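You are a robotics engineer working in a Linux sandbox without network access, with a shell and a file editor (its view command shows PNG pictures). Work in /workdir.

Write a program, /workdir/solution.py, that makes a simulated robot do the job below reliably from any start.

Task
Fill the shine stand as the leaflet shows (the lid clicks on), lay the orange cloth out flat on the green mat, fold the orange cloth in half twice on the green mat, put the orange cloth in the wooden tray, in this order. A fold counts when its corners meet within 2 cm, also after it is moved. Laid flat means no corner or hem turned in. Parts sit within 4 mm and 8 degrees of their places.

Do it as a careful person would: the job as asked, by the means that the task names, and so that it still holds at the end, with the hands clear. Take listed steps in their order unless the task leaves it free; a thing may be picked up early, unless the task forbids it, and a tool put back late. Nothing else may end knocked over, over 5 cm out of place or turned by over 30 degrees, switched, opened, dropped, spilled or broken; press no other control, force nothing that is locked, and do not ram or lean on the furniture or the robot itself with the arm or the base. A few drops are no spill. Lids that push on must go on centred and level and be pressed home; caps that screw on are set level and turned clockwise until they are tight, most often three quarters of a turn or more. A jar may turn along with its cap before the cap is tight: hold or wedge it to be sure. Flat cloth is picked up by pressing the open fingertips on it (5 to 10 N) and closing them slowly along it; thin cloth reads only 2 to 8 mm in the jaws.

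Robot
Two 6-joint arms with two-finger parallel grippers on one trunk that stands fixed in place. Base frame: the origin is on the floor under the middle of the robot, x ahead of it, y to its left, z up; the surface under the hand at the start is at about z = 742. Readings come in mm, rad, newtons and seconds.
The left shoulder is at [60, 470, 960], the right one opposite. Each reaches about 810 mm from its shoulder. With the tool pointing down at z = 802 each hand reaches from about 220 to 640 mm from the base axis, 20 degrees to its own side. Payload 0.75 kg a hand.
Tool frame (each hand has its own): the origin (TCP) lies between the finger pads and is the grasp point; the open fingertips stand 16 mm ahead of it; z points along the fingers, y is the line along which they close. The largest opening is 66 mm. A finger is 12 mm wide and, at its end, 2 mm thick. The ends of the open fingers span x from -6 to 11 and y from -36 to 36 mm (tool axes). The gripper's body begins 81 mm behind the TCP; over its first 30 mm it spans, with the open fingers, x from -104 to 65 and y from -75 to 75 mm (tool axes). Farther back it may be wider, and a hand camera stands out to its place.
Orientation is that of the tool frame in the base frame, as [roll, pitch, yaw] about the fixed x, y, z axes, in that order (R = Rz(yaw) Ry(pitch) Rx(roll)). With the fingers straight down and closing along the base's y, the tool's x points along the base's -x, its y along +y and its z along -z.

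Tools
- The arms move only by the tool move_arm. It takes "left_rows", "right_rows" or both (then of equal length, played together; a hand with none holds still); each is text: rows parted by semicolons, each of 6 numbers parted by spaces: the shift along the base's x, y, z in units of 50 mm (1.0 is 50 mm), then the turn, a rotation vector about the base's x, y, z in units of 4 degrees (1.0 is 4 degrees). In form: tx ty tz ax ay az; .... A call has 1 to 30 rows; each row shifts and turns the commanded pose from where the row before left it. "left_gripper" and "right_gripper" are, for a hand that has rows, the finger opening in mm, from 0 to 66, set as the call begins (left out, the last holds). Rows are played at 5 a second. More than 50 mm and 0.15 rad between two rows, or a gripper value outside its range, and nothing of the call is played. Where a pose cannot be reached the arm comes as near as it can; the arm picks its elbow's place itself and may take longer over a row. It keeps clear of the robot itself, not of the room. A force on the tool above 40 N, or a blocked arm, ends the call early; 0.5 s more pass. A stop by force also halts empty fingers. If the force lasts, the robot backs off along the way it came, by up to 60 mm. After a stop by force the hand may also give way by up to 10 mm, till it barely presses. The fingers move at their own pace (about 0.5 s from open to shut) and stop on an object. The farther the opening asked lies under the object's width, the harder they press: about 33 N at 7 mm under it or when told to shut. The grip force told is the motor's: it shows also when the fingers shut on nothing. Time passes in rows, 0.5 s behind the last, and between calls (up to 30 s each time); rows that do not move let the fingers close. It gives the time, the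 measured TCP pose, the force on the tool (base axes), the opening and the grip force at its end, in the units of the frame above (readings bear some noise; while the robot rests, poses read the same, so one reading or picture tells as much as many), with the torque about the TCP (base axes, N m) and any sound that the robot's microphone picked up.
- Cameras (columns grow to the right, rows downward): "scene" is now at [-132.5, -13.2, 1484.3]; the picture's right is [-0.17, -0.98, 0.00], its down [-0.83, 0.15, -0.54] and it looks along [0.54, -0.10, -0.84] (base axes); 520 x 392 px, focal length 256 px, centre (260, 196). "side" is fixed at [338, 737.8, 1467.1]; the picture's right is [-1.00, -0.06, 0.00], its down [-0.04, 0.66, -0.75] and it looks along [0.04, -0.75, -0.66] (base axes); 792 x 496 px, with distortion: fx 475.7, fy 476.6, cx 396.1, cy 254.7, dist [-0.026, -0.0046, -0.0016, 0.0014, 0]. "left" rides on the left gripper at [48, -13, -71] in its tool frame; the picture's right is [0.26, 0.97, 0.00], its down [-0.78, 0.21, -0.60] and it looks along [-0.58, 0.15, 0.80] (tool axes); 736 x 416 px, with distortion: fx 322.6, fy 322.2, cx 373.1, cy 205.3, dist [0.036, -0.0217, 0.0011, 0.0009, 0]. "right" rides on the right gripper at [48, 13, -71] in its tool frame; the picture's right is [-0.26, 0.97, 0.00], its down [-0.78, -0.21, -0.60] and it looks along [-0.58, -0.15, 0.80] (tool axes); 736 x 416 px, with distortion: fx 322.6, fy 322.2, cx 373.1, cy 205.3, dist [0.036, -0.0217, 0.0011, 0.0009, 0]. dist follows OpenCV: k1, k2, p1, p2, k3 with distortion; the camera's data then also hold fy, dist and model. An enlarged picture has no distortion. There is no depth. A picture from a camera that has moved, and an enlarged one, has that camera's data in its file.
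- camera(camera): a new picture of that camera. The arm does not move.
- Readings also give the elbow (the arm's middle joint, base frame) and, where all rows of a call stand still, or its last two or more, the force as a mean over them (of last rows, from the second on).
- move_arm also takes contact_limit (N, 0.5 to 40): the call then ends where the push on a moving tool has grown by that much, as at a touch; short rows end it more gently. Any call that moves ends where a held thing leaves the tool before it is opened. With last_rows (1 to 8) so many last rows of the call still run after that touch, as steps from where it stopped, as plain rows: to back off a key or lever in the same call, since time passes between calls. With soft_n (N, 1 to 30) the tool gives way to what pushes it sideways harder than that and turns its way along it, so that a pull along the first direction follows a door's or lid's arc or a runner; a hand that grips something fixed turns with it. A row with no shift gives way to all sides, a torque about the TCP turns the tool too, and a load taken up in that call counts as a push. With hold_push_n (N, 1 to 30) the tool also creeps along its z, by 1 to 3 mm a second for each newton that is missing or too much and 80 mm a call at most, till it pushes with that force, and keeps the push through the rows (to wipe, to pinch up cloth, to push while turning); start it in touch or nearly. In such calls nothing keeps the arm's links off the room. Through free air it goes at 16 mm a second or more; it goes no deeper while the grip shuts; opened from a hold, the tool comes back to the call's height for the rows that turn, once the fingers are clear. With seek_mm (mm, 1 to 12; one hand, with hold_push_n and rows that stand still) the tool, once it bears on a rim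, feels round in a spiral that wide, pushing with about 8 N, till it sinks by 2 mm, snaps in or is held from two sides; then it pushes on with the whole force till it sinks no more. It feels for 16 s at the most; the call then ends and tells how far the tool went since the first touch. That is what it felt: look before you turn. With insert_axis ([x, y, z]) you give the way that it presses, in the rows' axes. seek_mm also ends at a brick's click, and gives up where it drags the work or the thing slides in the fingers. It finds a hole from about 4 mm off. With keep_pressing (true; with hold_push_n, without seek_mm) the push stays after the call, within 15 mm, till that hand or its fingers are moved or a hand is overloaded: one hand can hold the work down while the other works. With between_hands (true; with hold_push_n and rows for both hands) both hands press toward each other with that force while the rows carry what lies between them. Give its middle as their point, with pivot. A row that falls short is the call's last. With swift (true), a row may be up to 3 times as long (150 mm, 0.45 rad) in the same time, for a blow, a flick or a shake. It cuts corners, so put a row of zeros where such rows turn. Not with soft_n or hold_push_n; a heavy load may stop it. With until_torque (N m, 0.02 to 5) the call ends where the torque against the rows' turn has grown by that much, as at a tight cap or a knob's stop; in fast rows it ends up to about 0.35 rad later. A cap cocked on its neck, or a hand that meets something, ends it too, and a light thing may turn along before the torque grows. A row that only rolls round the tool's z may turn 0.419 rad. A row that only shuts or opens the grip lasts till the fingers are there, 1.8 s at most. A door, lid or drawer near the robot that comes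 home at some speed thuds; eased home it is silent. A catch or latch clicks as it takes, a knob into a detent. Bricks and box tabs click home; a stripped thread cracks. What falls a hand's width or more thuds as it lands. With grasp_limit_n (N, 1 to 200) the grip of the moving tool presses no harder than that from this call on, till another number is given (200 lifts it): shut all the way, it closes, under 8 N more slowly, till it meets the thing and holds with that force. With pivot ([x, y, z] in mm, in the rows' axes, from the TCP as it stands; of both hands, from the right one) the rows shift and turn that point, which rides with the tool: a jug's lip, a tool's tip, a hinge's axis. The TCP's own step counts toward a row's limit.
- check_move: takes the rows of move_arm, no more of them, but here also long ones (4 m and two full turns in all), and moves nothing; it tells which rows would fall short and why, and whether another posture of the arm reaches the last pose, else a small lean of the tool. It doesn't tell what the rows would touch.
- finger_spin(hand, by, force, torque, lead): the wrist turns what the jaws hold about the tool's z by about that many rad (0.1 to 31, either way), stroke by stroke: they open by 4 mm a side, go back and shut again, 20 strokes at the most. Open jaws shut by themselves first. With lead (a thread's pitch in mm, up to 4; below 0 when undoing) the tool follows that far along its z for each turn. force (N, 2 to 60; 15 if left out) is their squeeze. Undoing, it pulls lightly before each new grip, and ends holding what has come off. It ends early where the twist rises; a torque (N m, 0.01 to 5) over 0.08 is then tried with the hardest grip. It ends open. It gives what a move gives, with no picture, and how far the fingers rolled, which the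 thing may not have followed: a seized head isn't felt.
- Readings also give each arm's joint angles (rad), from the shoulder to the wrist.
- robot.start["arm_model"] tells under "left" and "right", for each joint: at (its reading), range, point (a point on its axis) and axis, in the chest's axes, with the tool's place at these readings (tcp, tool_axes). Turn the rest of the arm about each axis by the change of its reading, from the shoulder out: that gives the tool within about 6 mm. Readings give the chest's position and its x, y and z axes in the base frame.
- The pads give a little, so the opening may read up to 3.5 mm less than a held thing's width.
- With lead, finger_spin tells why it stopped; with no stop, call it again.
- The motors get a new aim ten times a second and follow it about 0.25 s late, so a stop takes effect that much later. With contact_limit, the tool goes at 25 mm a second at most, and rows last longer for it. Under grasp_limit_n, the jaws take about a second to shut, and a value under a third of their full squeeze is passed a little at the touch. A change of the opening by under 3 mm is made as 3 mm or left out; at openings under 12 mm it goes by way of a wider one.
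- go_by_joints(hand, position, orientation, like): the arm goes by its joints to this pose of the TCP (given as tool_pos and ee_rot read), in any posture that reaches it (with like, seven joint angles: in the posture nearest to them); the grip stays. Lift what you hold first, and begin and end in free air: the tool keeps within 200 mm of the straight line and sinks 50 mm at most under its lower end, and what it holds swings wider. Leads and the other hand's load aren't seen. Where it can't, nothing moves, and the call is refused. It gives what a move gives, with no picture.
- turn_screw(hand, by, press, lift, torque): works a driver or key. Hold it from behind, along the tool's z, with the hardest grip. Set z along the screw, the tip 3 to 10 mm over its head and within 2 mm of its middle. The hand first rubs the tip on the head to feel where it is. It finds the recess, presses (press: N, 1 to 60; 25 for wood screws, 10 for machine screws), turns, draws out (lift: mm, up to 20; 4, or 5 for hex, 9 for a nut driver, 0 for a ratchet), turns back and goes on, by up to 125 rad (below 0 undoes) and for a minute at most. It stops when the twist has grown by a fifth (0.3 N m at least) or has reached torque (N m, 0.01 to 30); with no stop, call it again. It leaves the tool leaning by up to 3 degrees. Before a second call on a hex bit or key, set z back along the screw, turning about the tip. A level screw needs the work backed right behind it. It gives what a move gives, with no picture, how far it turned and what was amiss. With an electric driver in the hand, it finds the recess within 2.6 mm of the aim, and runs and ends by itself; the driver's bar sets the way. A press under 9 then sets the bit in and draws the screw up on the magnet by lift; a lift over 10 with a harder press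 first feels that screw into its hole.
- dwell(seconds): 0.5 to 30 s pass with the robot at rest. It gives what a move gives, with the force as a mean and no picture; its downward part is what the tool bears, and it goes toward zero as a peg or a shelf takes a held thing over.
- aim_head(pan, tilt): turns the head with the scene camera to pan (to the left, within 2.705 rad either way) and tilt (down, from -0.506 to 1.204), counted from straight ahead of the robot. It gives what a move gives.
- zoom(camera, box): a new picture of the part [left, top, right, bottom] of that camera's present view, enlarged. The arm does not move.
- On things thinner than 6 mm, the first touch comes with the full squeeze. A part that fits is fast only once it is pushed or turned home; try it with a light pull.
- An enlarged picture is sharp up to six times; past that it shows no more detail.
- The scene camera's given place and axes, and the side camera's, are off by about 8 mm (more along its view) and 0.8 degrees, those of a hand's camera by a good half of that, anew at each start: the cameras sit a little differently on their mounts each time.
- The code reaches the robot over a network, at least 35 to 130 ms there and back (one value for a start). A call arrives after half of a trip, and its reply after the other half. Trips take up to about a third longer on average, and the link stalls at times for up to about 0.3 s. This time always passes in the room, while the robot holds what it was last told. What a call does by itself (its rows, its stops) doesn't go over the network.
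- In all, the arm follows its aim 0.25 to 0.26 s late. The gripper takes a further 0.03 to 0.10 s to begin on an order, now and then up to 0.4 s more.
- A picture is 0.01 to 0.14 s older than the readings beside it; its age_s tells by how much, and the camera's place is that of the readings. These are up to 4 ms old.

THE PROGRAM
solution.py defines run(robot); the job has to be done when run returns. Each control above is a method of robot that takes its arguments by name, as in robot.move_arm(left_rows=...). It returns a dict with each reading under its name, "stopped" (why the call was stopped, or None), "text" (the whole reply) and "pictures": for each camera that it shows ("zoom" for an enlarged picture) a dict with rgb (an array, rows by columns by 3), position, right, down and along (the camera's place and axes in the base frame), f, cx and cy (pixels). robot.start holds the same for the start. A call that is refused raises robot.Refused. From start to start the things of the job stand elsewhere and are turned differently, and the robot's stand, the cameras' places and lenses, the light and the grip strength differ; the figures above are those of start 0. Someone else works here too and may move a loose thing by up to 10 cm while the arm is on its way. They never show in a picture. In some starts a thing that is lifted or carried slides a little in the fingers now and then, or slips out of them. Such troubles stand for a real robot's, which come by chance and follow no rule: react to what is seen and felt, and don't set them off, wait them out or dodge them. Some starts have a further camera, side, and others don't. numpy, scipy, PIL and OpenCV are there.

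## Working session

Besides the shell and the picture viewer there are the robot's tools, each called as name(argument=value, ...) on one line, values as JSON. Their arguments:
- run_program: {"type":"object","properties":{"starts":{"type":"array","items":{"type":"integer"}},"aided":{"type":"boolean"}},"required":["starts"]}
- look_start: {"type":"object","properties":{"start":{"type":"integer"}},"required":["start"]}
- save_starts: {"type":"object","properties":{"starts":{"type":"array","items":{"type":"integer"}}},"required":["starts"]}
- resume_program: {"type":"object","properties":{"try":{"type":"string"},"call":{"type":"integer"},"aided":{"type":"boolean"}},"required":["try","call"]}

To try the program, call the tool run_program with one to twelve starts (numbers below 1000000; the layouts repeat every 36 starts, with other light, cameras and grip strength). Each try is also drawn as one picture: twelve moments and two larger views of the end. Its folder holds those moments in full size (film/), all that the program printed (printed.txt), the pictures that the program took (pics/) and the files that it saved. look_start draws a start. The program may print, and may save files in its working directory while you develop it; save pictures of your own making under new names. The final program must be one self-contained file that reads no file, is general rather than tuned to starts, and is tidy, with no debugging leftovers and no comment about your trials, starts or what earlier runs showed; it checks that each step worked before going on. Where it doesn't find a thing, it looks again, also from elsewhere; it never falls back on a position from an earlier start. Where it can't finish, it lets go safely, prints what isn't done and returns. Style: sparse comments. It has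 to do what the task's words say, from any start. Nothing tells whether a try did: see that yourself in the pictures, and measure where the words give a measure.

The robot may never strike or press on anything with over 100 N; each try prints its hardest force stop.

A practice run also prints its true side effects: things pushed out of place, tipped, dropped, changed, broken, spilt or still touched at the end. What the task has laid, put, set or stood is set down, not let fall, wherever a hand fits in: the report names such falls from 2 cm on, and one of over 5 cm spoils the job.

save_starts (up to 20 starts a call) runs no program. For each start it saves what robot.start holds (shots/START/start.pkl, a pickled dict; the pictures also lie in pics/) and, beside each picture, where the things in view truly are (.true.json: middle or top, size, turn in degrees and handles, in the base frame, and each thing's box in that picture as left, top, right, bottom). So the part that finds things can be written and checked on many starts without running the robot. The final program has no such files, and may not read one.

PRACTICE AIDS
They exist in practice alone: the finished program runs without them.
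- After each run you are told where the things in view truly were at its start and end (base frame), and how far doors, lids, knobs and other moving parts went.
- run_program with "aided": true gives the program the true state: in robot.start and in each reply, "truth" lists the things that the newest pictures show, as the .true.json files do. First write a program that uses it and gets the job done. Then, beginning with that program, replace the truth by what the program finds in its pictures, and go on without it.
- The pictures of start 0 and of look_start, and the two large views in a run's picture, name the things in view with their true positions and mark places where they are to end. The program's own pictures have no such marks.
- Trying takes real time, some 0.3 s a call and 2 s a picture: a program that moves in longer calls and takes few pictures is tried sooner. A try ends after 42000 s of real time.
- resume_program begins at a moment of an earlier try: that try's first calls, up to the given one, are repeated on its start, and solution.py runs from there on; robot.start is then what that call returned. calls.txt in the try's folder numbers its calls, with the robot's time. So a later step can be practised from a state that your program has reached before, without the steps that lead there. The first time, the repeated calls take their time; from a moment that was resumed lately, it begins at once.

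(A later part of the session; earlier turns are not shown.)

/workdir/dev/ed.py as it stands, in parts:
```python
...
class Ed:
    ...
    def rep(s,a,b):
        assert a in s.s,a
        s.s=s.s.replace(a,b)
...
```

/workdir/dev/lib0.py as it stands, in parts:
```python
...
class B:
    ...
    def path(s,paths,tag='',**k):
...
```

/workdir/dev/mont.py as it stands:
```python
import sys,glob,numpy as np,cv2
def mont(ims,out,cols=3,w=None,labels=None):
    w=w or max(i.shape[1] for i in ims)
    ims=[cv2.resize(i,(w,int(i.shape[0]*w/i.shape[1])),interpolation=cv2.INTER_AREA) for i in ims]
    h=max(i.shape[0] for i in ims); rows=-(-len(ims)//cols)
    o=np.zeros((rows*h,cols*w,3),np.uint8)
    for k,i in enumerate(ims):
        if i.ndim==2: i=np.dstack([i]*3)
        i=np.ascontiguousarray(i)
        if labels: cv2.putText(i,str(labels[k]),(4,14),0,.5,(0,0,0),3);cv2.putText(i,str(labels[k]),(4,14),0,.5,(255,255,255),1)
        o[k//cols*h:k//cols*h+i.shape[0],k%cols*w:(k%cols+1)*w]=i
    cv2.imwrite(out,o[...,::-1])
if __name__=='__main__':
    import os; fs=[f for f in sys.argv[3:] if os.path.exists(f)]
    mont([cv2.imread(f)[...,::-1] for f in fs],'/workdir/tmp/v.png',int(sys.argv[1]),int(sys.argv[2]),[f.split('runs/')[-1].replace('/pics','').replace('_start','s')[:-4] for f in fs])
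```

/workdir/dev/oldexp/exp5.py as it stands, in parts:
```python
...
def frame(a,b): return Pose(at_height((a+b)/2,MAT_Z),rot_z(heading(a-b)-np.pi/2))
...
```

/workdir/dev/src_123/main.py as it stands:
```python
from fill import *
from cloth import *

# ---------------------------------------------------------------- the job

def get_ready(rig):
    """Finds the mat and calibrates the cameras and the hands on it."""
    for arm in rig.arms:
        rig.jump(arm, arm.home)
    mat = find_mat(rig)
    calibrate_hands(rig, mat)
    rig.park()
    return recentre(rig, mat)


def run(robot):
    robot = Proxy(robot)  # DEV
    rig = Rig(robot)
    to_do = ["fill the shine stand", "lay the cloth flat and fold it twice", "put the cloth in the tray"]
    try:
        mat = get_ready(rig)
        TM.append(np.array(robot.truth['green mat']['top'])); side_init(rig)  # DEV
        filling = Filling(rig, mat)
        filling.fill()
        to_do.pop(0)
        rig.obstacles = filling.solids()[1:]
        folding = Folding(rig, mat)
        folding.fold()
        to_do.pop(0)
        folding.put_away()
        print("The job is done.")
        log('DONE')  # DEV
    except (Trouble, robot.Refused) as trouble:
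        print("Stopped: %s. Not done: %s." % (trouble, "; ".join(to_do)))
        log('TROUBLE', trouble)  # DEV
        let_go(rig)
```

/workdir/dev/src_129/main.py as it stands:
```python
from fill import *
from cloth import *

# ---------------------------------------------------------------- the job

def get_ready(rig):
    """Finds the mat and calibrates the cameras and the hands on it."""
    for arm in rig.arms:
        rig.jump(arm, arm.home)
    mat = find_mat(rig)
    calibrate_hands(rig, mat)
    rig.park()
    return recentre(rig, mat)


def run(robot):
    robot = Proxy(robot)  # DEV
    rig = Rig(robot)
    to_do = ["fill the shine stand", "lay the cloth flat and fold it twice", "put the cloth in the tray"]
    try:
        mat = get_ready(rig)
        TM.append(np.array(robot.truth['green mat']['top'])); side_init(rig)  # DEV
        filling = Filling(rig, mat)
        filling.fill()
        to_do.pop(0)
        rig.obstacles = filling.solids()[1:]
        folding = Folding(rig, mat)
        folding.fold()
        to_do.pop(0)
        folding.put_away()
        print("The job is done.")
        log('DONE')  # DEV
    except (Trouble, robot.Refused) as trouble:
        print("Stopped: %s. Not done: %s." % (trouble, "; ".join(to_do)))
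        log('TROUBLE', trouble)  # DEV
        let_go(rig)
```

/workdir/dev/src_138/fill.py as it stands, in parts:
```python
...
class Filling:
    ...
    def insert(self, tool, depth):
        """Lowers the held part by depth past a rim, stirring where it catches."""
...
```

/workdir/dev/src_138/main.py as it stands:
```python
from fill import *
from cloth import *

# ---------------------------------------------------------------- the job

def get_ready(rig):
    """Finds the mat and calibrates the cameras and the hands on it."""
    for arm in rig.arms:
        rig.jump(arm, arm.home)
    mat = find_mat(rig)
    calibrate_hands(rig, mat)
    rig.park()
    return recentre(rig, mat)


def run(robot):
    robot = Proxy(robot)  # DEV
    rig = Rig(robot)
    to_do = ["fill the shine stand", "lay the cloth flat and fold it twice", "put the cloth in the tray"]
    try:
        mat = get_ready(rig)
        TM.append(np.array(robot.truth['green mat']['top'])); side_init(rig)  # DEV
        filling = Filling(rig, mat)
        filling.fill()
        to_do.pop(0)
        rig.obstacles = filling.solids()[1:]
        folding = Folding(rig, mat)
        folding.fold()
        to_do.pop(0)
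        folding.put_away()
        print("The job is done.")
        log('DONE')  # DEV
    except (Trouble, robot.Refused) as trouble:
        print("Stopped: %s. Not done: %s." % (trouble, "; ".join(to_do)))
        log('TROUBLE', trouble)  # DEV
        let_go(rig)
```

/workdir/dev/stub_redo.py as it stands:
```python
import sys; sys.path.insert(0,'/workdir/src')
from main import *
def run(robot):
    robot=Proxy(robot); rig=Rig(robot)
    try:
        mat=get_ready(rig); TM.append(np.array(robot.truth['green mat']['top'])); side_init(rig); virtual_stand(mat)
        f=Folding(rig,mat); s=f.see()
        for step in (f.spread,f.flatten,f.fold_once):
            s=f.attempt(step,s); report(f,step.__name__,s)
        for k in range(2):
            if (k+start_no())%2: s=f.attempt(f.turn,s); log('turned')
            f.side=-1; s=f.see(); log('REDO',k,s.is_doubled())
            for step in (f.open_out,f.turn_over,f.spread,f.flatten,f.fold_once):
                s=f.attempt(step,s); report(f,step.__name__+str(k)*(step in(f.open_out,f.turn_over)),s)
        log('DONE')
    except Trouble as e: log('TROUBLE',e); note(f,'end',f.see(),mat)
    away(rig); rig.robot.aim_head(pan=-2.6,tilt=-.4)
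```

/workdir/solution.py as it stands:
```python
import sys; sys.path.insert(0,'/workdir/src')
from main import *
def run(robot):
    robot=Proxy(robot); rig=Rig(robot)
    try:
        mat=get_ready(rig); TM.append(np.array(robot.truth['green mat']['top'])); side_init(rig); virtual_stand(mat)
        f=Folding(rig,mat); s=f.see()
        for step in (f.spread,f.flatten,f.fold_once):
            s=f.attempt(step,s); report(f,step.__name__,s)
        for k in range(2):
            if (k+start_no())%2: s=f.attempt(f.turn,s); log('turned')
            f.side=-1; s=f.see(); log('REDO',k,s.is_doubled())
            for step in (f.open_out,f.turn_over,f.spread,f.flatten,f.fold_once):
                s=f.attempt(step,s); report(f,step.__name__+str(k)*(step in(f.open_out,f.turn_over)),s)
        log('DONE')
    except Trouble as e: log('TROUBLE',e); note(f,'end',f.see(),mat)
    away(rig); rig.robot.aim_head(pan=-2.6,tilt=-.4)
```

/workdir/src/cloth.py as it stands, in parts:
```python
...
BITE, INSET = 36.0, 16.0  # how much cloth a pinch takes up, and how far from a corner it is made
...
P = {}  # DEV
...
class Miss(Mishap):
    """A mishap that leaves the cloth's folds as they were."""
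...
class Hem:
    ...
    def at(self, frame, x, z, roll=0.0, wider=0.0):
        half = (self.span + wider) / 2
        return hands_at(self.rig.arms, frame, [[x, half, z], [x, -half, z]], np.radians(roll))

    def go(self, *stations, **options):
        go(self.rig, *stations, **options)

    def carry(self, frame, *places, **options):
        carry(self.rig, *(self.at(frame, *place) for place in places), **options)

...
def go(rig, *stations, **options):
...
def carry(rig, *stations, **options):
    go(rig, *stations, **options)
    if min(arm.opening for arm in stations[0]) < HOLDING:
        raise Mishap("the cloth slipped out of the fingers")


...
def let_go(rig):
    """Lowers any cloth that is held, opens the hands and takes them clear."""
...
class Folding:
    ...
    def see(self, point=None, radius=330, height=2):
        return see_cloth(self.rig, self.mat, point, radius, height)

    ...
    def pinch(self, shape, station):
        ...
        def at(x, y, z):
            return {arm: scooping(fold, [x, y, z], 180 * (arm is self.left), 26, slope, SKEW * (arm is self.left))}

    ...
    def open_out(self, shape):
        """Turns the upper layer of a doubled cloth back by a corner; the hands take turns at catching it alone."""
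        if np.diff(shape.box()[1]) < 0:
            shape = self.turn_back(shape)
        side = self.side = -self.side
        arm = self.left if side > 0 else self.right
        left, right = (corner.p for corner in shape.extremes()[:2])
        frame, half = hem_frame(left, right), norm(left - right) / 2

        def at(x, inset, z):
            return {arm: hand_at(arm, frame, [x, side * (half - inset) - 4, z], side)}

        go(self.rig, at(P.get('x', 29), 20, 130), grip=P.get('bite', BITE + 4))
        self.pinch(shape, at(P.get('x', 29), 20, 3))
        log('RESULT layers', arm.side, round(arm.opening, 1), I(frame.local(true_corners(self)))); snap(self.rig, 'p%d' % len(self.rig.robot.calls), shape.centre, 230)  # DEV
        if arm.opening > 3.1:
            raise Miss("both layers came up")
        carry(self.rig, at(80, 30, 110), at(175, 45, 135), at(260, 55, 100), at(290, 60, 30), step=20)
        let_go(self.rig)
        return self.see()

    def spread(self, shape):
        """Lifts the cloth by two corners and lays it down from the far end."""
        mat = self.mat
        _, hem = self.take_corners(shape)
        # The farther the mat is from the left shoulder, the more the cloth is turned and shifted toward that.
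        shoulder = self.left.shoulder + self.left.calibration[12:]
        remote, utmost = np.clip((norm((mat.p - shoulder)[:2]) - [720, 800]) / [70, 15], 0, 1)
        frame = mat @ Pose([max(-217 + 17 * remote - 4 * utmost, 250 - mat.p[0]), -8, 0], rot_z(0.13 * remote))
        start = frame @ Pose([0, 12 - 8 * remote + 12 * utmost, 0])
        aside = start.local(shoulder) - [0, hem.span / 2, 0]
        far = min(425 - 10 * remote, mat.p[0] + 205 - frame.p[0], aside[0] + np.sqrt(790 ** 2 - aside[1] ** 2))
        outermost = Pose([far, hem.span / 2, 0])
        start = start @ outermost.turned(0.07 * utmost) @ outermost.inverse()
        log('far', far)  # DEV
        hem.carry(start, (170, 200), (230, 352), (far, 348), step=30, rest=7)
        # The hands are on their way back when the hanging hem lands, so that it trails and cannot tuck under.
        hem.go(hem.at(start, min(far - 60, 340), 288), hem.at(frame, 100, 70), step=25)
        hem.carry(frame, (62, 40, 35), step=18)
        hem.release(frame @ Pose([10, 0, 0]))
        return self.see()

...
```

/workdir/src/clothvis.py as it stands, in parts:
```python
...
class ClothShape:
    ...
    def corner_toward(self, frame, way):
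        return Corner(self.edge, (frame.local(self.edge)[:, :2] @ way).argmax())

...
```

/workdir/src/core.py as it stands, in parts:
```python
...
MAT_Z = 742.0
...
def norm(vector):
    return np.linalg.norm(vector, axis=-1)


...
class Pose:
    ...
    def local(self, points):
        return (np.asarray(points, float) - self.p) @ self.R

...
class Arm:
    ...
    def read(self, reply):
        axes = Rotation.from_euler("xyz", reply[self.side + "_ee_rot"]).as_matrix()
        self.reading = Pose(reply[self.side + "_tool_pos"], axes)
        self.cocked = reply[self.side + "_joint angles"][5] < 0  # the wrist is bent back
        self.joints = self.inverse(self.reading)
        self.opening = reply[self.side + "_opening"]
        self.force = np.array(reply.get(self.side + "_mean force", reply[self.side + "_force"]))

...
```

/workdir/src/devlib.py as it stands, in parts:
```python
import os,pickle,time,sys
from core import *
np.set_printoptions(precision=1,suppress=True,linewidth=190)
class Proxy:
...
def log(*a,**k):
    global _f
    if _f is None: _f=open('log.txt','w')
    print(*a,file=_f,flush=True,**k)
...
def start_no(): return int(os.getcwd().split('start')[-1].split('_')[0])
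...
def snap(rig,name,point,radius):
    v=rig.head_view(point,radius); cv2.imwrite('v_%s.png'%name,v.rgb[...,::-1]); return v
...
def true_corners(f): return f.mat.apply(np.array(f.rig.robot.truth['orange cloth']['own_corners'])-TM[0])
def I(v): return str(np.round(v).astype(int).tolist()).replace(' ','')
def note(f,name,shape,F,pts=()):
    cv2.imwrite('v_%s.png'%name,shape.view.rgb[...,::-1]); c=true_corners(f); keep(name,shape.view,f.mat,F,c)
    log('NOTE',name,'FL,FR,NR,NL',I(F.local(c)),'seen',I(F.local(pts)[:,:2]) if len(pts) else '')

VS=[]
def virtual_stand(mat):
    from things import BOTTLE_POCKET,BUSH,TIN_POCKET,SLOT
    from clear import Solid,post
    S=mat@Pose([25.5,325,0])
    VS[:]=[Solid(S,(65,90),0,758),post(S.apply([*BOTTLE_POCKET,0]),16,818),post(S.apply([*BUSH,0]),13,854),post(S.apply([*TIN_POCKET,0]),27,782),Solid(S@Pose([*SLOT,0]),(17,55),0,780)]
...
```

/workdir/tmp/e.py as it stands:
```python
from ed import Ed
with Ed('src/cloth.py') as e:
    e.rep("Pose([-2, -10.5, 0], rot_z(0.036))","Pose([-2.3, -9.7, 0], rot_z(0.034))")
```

```bash
cd /workdir; cp dev/solution_138.py solution.py; for d in runs/145_start*; do echo == $d; sed -n '/REDO 0/,$p' $d/log.txt | grep -E "RESULT|REDO|TROUBLE|SAY|STOPPED|turned|TEXT|NOTE open|DONE" | cut -c1-190; done; python3 dev/mont.py 4 400 runs/145_start*/v_open_out0.png runs/145_start*/v_end.png
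```

```text
== runs/145_start961
REDO 0 True
RESULT layers left 2.7 [[1,151,1],[0,-140,1],[3,-149,2],[9,148,3]]
TEXT sing 110 left q4 0.18 span 587 [('open_out', 221), ('attempt', 170)]
TEXT close 110 gap 999 body 153 stand -12
TEXT sing 111 left q4 0.18 span 582 [('let_go', 104), ('open_out', 222)]
TEXT close 111 gap 999 body 175 stand -12
TEXT sing 112 left q4 0.18 span 582 [('let_go', 105), ('open_out', 222)]
TEXT close 112 gap 999 body 175 stand -12
TEXT sing 113 left q4 0.06 span 570 [('let_go', 109), ('open_out', 222)]
TEXT close 113 gap 999 body 175 stand -12
NOTE open_out0 FL,FR,NR,NL [[-164,201,1],[-148,-93,1],[-126,66,2],[118,183,1]] seen 
TEXT sing 143 left q4 0.30 span 599 [('spread', 239), ('attempt', 170)]
RESULT flat 0.95 [297,357,287,305]
RESULT flat 0.96 [297,360,293,320]
TROUBLE the corners of the first fold do not meet
== runs/145_start968
REDO 0 True
RESULT layers left 2.6 [[0,152,1],[-5,-141,1],[1,-149,2],[12,139,12]]
TEXT sing 86 left q4 0.04 span 592 [('open_out', 221), ('attempt', 170)]
TEXT close 86 gap 999 body 175 stand -20
TEXT 87 left hand out of reach, approached as far as the arm can: row 19 (row 19: joint 2 at its end (1 is at the shoulder); short by 12.0 mm and 0.052 rad)
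TROUBLE a move was cut short
== runs/145_start972
REDO 0 True
RESULT layers left 2.4 [[-1,152,1],[-2,-140,1],[2,-150,1],[5,145,3]]
TEXT close 86 gap 999 body 82 stand -7
TEXT close 87 gap 999 body 175 stand -7
TEXT close 88 gap 999 body 175 stand -7
TEXT close 89 gap 999 body 175 stand -3
NOTE open_out0 FL,FR,NR,NL [[-190,214,1],[-196,-80,1],[-167,54,2],[83,160,2]] seen 
RESULT flat 1.0 [295,353,295,350]
RESULT flat 1.0 [294,353,298,355]
RESULT f1 xy 15 3d 16 [[1, -12, 2], [9, -11, -5]]
turned
REDO 1 True
RESULT layers left 2.9 [[1,146,1],[6,-149,11],[15,-161,6],[3,136,3]]
TEXT close 189 gap 999 body 122 stand -10
TEXT close 190 gap 999 body 175 stand -10
TEXT close 191 gap 999 body 175 stand -10
TEXT close 192 gap 999 body 175 stand -10
NOTE open_out1 FL,FR,NR,NL [[-156,204,1],[-154,-93,11],[-104,25,2],[137,156,1]] seen 
RESULT flat 1.0 [298,349,295,345]
RESULT flat 1.0 [298,354,298,350]
RESULT f1 xy 13 3d 13 [[0, -13, 2], [6, -10, 2]]
DONE
== runs/145_start977
REDO 0 True
RESULT layers left 2.5 [[1,151,1],[2,-142,1],[0,-149,2],[8,147,3]]
TEXT sing 117 left q4 0.15 span 586 [('open_out', 221), ('attempt', 170)]
TEXT close 117 gap 999 body 148 stand -10
TEXT sing 118 left q4 0.15 span 580 [('let_go', 104), ('open_out', 222)]
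TEXT close 118 gap 999 body 175 stand -10
TEXT sing 119 left q4 0.15 span 580 [('let_go', 105), ('open_out', 222)]
TEXT close 119 gap 999 body 175 stand -10
TEXT sing 120 left q4 0.03 span 568 [('let_go', 109), ('open_out', 222)]
TEXT close 120 gap 999 body 175 stand -9
NOTE open_out0 FL,FR,NR,NL [[133,190,1],[-125,76,1],[-129,80,1],[110,210,1]] seen 
TEXT close 123 gap 999 body 164 stand -3
TEXT close 124 gap 999 body 172 stand -15
TEXT close 125 gap 999 body 172 stand -15
TEXT close 126 gap 999 body 172 stand -15
TEXT close 127 gap 999 body 172 stand -15
TEXT close 129 gap 999 body 172 stand -17
TEXT 130 left hand out of reach, approached as far as the arm can: row 3 (row 3: joint 2 at its end (1 is at the shoulder); short by 4.0 mm and 0.0 rad)
TROUBLE a move was cut short
TEXT sing 134 left q4 0.09 span 563 [('away', 135), ('run', 17)]
TEXT close 134 gap 999 body 169 stand -11
STOPPED 135 stopped in row 2 (left hand): the force on the tool passed its limit at 45 N (the readings are from after the stop); the commanded pose is now the measured one
== runs/145_start980
REDO 0 True
RESULT layers left 2.5 [[0,153,1],[-6,-140,1],[1,-150,2],[6,146,3]]
TEXT close 94 gap 999 body 90 stand -9
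TEXT close 95 gap 999 body 175 stand -9
TEXT close 96 gap 999 body 175 stand -9
TEXT close 97 gap 999 body 175 stand -9
NOTE open_out0 FL,FR,NR,NL [[-179,220,1],[-193,-76,2],[-154,62,2],[96,161,3]] seen 
RESULT flat 1.0 [301,350,293,346]
RESULT flat 1.0 [301,349,296,352]
RESULT f1 xy 12 3d 12 [[1, -9, 2], [11, -4, 0]]
turned
REDO 1 True
TEXT close 192 gap 999 body 109 stand 14
RESULT layers left 2.8 [[1,148,1],[-1,-151,3],[10,-155,3],[2,137,3]]
TEXT sing 205 left q4 0.10 span 596 [('open_out', 221), ('attempt', 170)]
TEXT close 205 gap 999 body 132 stand -13
TEXT 206 left hand out of reach, approached as far as the arm can: row 18 (row 18: joint 2 at its end (1 is at the shoulder); short by 17.0 mm and 0.07 rad)
TROUBLE a move was cut short
== runs/145_start981
REDO 0 True
RESULT layers left 2.7 [[0,153,1],[-3,-138,1],[1,-150,2],[5,145,3]]
TEXT close 116 gap 999 body 120 stand -10
TEXT close 117 gap 999 body 175 stand -10
TEXT close 118 gap 999 body 175 stand -10
TEXT close 119 gap 999 body 175 stand -10
NOTE open_out0 FL,FR,NR,NL [[144,161,13],[-129,75,1],[-128,77,1],[130,158,15]] seen 
TEXT close 123 gap 999 body 125 stand -10
TEXT close 124 gap 999 body 125 stand -10
TEXT close 125 gap 999 body 125 stand -10
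TEXT close 126 gap 999 body 125 stand -10
TEXT close 128 gap 999 body 125 stand -12
TEXT close 129 gap 999 body 125 stand -12
TEXT close 130 gap 999 body 125 stand -12
TEXT close 131 gap 999 body 125 stand -10
TEXT close 132 gap 999 body 146 stand -8
SAY spread no two corners of the cloth are in sight
SAY spread no two corners of the cloth are in sight
SAY spread no two corners of the cloth are in sight
TROUBLE no two corners of the cloth are in sight
== runs/145_start988
REDO 0 True
RESULT layers left 2.2 [[0,153,1],[-1,-143,1],[0,-151,2],[7,147,3]]
TEXT close 89 gap 999 body 125 stand -8
TEXT close 90 gap 999 body 175 stand -8
TEXT close 91 gap 999 body 175 stand -8
TEXT close 92 gap 999 body 175 stand -6
NOTE open_out0 FL,FR,NR,NL [[-190,220,1],[-200,-76,1],[-156,54,2],[91,165,3]] seen 
TEXT sing 121 left q4 0.31 span 600 [('spread', 239), ('attempt', 170)]
RESULT flat 1.0 [299,348,293,337]
RESULT flat 1.0 [299,352,296,351]
RESULT f1 xy 10 3d 10 [[-2, -9, 1], [-1, -4, 1]]
turned
REDO 1 True
RESULT layers left 2.3 [[2,155,1],[1,-145,1],[0,-151,2],[-2,144,1]]
TEXT sing 192 left q4 0.10 span 594 [('open_out', 221), ('attempt', 170)]
TEXT close 192 gap 999 body 168 stand -12
TEXT 193 left hand out of reach, approached as far as the arm can: row 19 (row 19: joint 2 at its end (1 is at the shoulder); short by 20.0 mm and 0.07 rad)
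TROUBLE a move was cut short
== runs/145_start990
REDO 0 True
RESULT layers left 2.6 [[0,152,1],[-2,-140,1],[1,-150,1],[3,145,3]]
TEXT close 89 gap 999 body 135 stand -11
TEXT close 90 gap 999 body 175 stand -11
TEXT close 91 gap 999 body 175 stand -11
TEXT close 92 gap 999 body 175 stand -10
NOTE open_out0 FL,FR,NR,NL [[90,172,13],[-169,70,1],[-165,74,2],[73,160,10]] seen 
TEXT close 96 gap 999 body 134 stand -10
TEXT close 97 gap 999 body 134 stand -10
TEXT close 99 gap 999 body 134 stand -11
TEXT close 100 gap 999 body 134 stand -11
TEXT close 101 gap 999 body 134 stand -11
TEXT close 102 gap 999 body 134 stand -10
SAY turn_over the pinch missed
TEXT close 103 gap 999 body 134 stand -1
TEXT close 104 gap 999 body 134 stand -1
TEXT close 105 gap 999 body 134 stand 6
TEXT close 111 gap 999 body 129 stand -8
TEXT close 112 gap 999 body 129 stand -8
TEXT close 113 gap 999 body 129 stand -8
TEXT close 114 gap 999 body 129 stand -8
TEXT close 116 gap 999 body 129 stand -11
TEXT close 117 gap 999 body 129 stand -11
TEXT close 118 gap 999 body 129 stand -11
STOPPED 119 stopped in row 1 (left hand): the force on the tool passed its limit at 51 N (the readings are from after the stop); the commanded pose is now the measured one
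TROUBLE a move was cut short
```

View /workdir/tmp/v.png

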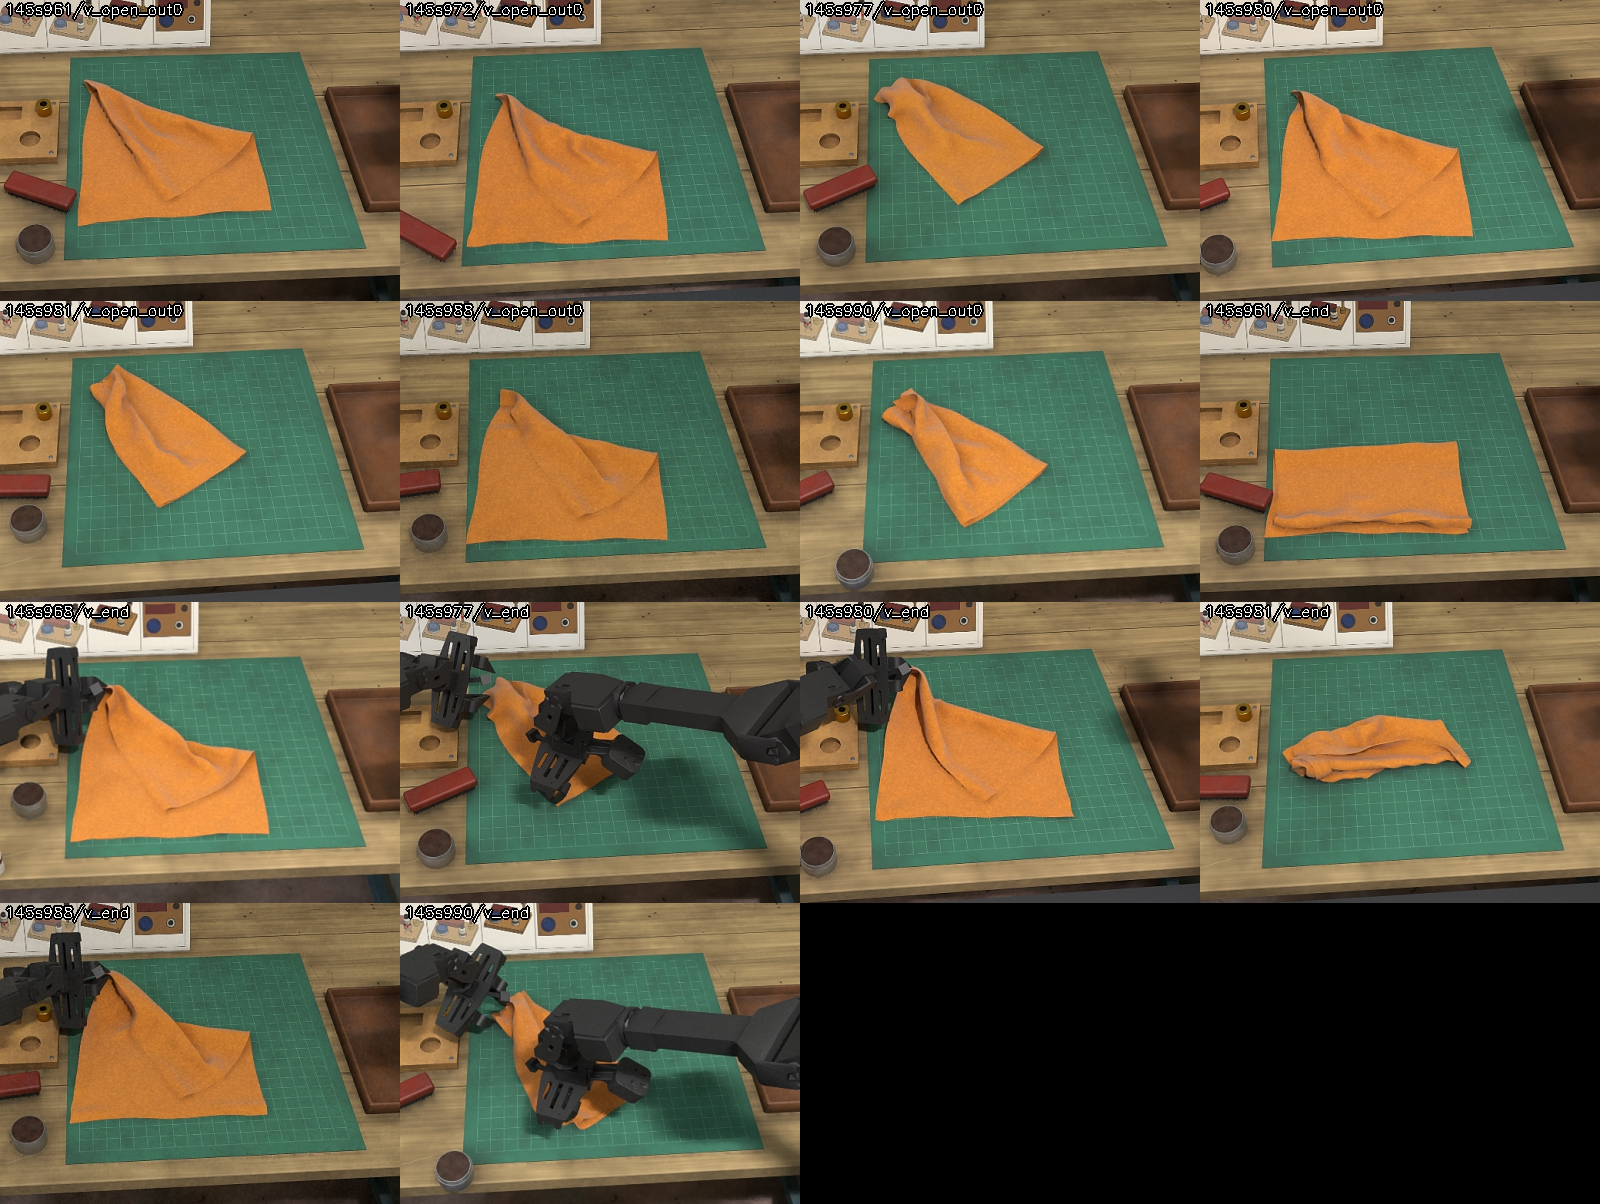

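```bash
cd /workdir; sed -n '/REDO 0/,$p' runs/145_start961/log.txt | grep -v "TEXT" | cut -c1-170; python3 dev/mont.py 3 530 runs/145_start961/v_turn_over0.png runs/145_start961/v_flat0.png runs/145_start961/v_flat.png runs/145_start977/v_p*.png runs/145_start981/v_p*.png runs/145_start961/v_p*.png
```

```text
REDO 0 True
still 1377 0
still 1495 0
shut 108 l 0.9 -0.7 -0.4 F1 0 10 o2.7
lift 109 l 0.5 -0.6 2.6 F2 -3 -2 o2.7
RESULT layers left 2.7 [[1,151,1],[0,-140,1],[3,-149,2],[9,148,3]]
NOTE open_out0 FL,FR,NR,NL [[-164,201,1],[-148,-93,1],[-126,66,2],[118,183,1]] seen 
state open_out0 at call 116
still 1466 20
shut 125 l 3.2 1.5 0.2 F1 0 12 o2.4 r 0.9 -0.2 0.6 F1 0 10 o8.4
lift 126 l 1.5 -2.8 5.0 F2 -2 -3 o2.4 r 3.1 2.0 2.7 F-1 0 -3 o2.2
NOTE turn_over0 FL,FR,NR,NL [[-64,184,2],[-79,-104,15],[-196,-111,1],[-149,176,1]] seen 
state turn_over0 at call 134
still 1219 16
shut 142 l -1.3 -0.2 0.9 F-4 3 11 o3.2 r 1.3 -0.7 0.8 F0 0 12 o2.4
lift 143 l 1.9 -2.5 3.6 F5 -6 -3 o2.7 r 1.8 0.1 1.3 F0 0 -3 o2.4
far 385.43902491779755
NOTE flat0 FL,FR,NR,NL [[107,223,10],[176,-66,2],[-171,-150,1],[-186,137,4]] seen 
RESULT flat 0.95 [297,357,287,305]
state flat0 at call 152
still 1932 3
is_flat [293,365,294,341] [2,2,2,2] [88,89,87,84] 0 0.977
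NOTE flat FL,FR,NR,NL [[107,223,10],[176,-66,2],[-174,-150,1],[-202,142,3]] seen 
RESULT flat 0.96 [297,360,293,320]
state flat at call 163
is_flat [293,365,294,341] [2,2,2,2] [88,89,87,84] 0 0.977
still 1806 11
shut 172 l -0.0 0.7 0.4 F-2 3 11 o3.5 r 1.2 0.5 0.7 F0 -1 12 o2.4
lift 173 l 1.4 -1.5 1.7 F2 -5 -3 o3.5 r 0.7 1.3 3.1 F0 0 -2 o2.4
NOTE lay1 FL,FR,NR,NL [[-30,181,1],[-54,-116,6],[182,-141,145],[182,129,153]] seen [[-30,181],[-51,-117]]
gaps 1 [[-12,-1],[2,-2]]
is_folded [299,182,304,171] 246
NOTE bad1 FL,FR,NR,NL [[-182,220,1],[-189,-81,5],[-180,-85,3],[-157,198,13]] seen 
TROUBLE the corners of the first fold do not meet
NOTE end FL,FR,NR,NL [[-182,220,1],[-189,-81,5],[-180,-85,3],[-157,198,13]] seen 
```

View /workdir/tmp/v.png

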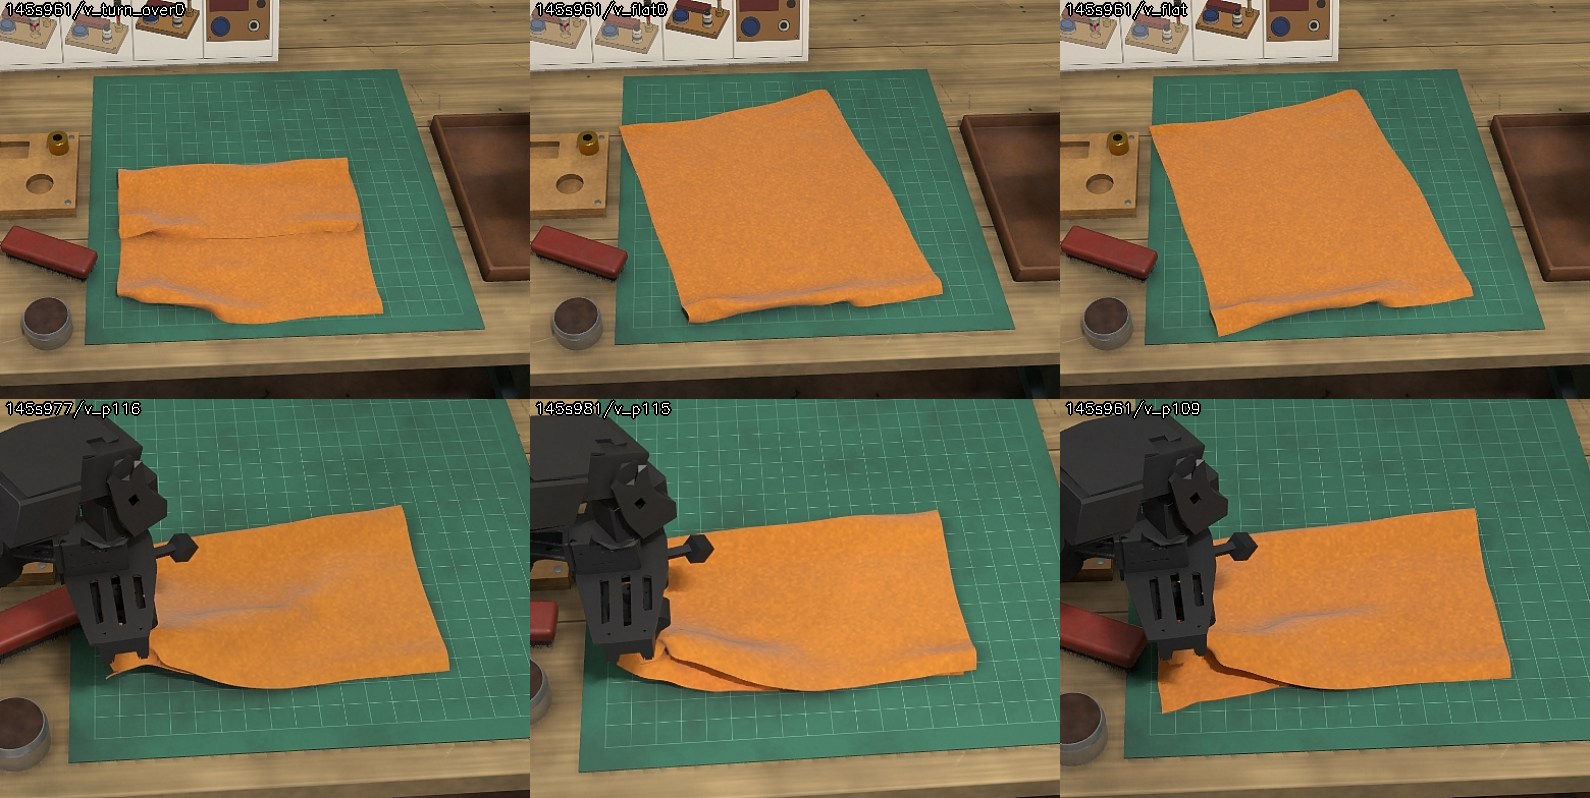

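```bash
cd /workdir; PYTHONPATH=dev python3 - <<'E'
from ed import Ed
s=open('src/cloth.py').read()
a=s.index("        go(self.rig, at(P.get('x', 29)"); b=s.index('    def spread(self, shape):')
s=s[:a]+'''        go(self.rig, at(29, 20, 130), grip=BITE + 4)
        self.pinch(shape, at(29, 20, 3))
        carry(self.rig, at(70, 24, 90), step=15)
        lower = frame.local(self.see(shape.centre, 240).corner_toward(frame, (-1, side)).p)
        log('RESULT layers', arm.side, round(arm.opening, 1), I(lower - [0, side * half, 0]), I(true_corners(self)[:, 2] - MAT_Z)); snap(self.rig, 'p%d' % len(self.rig.robot.calls), shape.centre, 230)  # DEV
        if norm(lower - [0, side * half, 0]) > 35:
            carry(self.rig, at(26, 16, 22), step=15)
            raise Miss("both layers came up")
        carry(self.rig, at(130, 24, 140), at(195, 28, 150), at(170, 70, 90), at(140, 75, 30), step=20)
        let_go(self.rig)
        return self.see()

'''+s[b:]
open('src/cloth.py','w').write(s)
with Ed('dev/stub_redo.py') as e:
    e.rep("virtual_stand(mat)\n","virtual_stand(mat); rig.obstacles=list(VS)\n")
    e.rep("f.side=-1; s=f.see()","f.side=-1 if k==0 or start_no()%4<2 else 1; s=f.see()")
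    e.rep("log('TROUBLE',e); note(f,'end',f.see(),mat)","log('TROUBLE',e); let_go(rig); note(f,'end',f.see(),mat)")
with Ed('src/devlib.py') as e:
    e.rep("import os,pickle,time,sys\n","import os,pickle,time,sys\nimport cv2; cv2.utils.logging.setLogLevel(cv2.utils.logging.LOG_LEVEL_ERROR)\n")
E
python3 -c "import sys; sys.path.insert(0,'src'); import main"; cp dev/stub_redo.py solution.py
```

```text
Traceback (most recent call last):
  File "<string>", line 1, in <module>
    import sys; sys.path.insert(0,'src'); import main
                                          ^^^^^^^^^^^
  File "/workdir/src/main.py", line 1, in <module>
    from fill import *
  File "/workdir/src/fill.py", line 1, in <module>
    from devlib import *
  File "/workdir/src/devlib.py", line 2, in <module>
    import cv2; cv2.utils.logging.setLogLevel(cv2.utils.logging.LOG_LEVEL_ERROR)
                ^^^^^^^^^^^^^^^^^
AttributeError: module 'cv2.utils' has no attribute 'logging'
```

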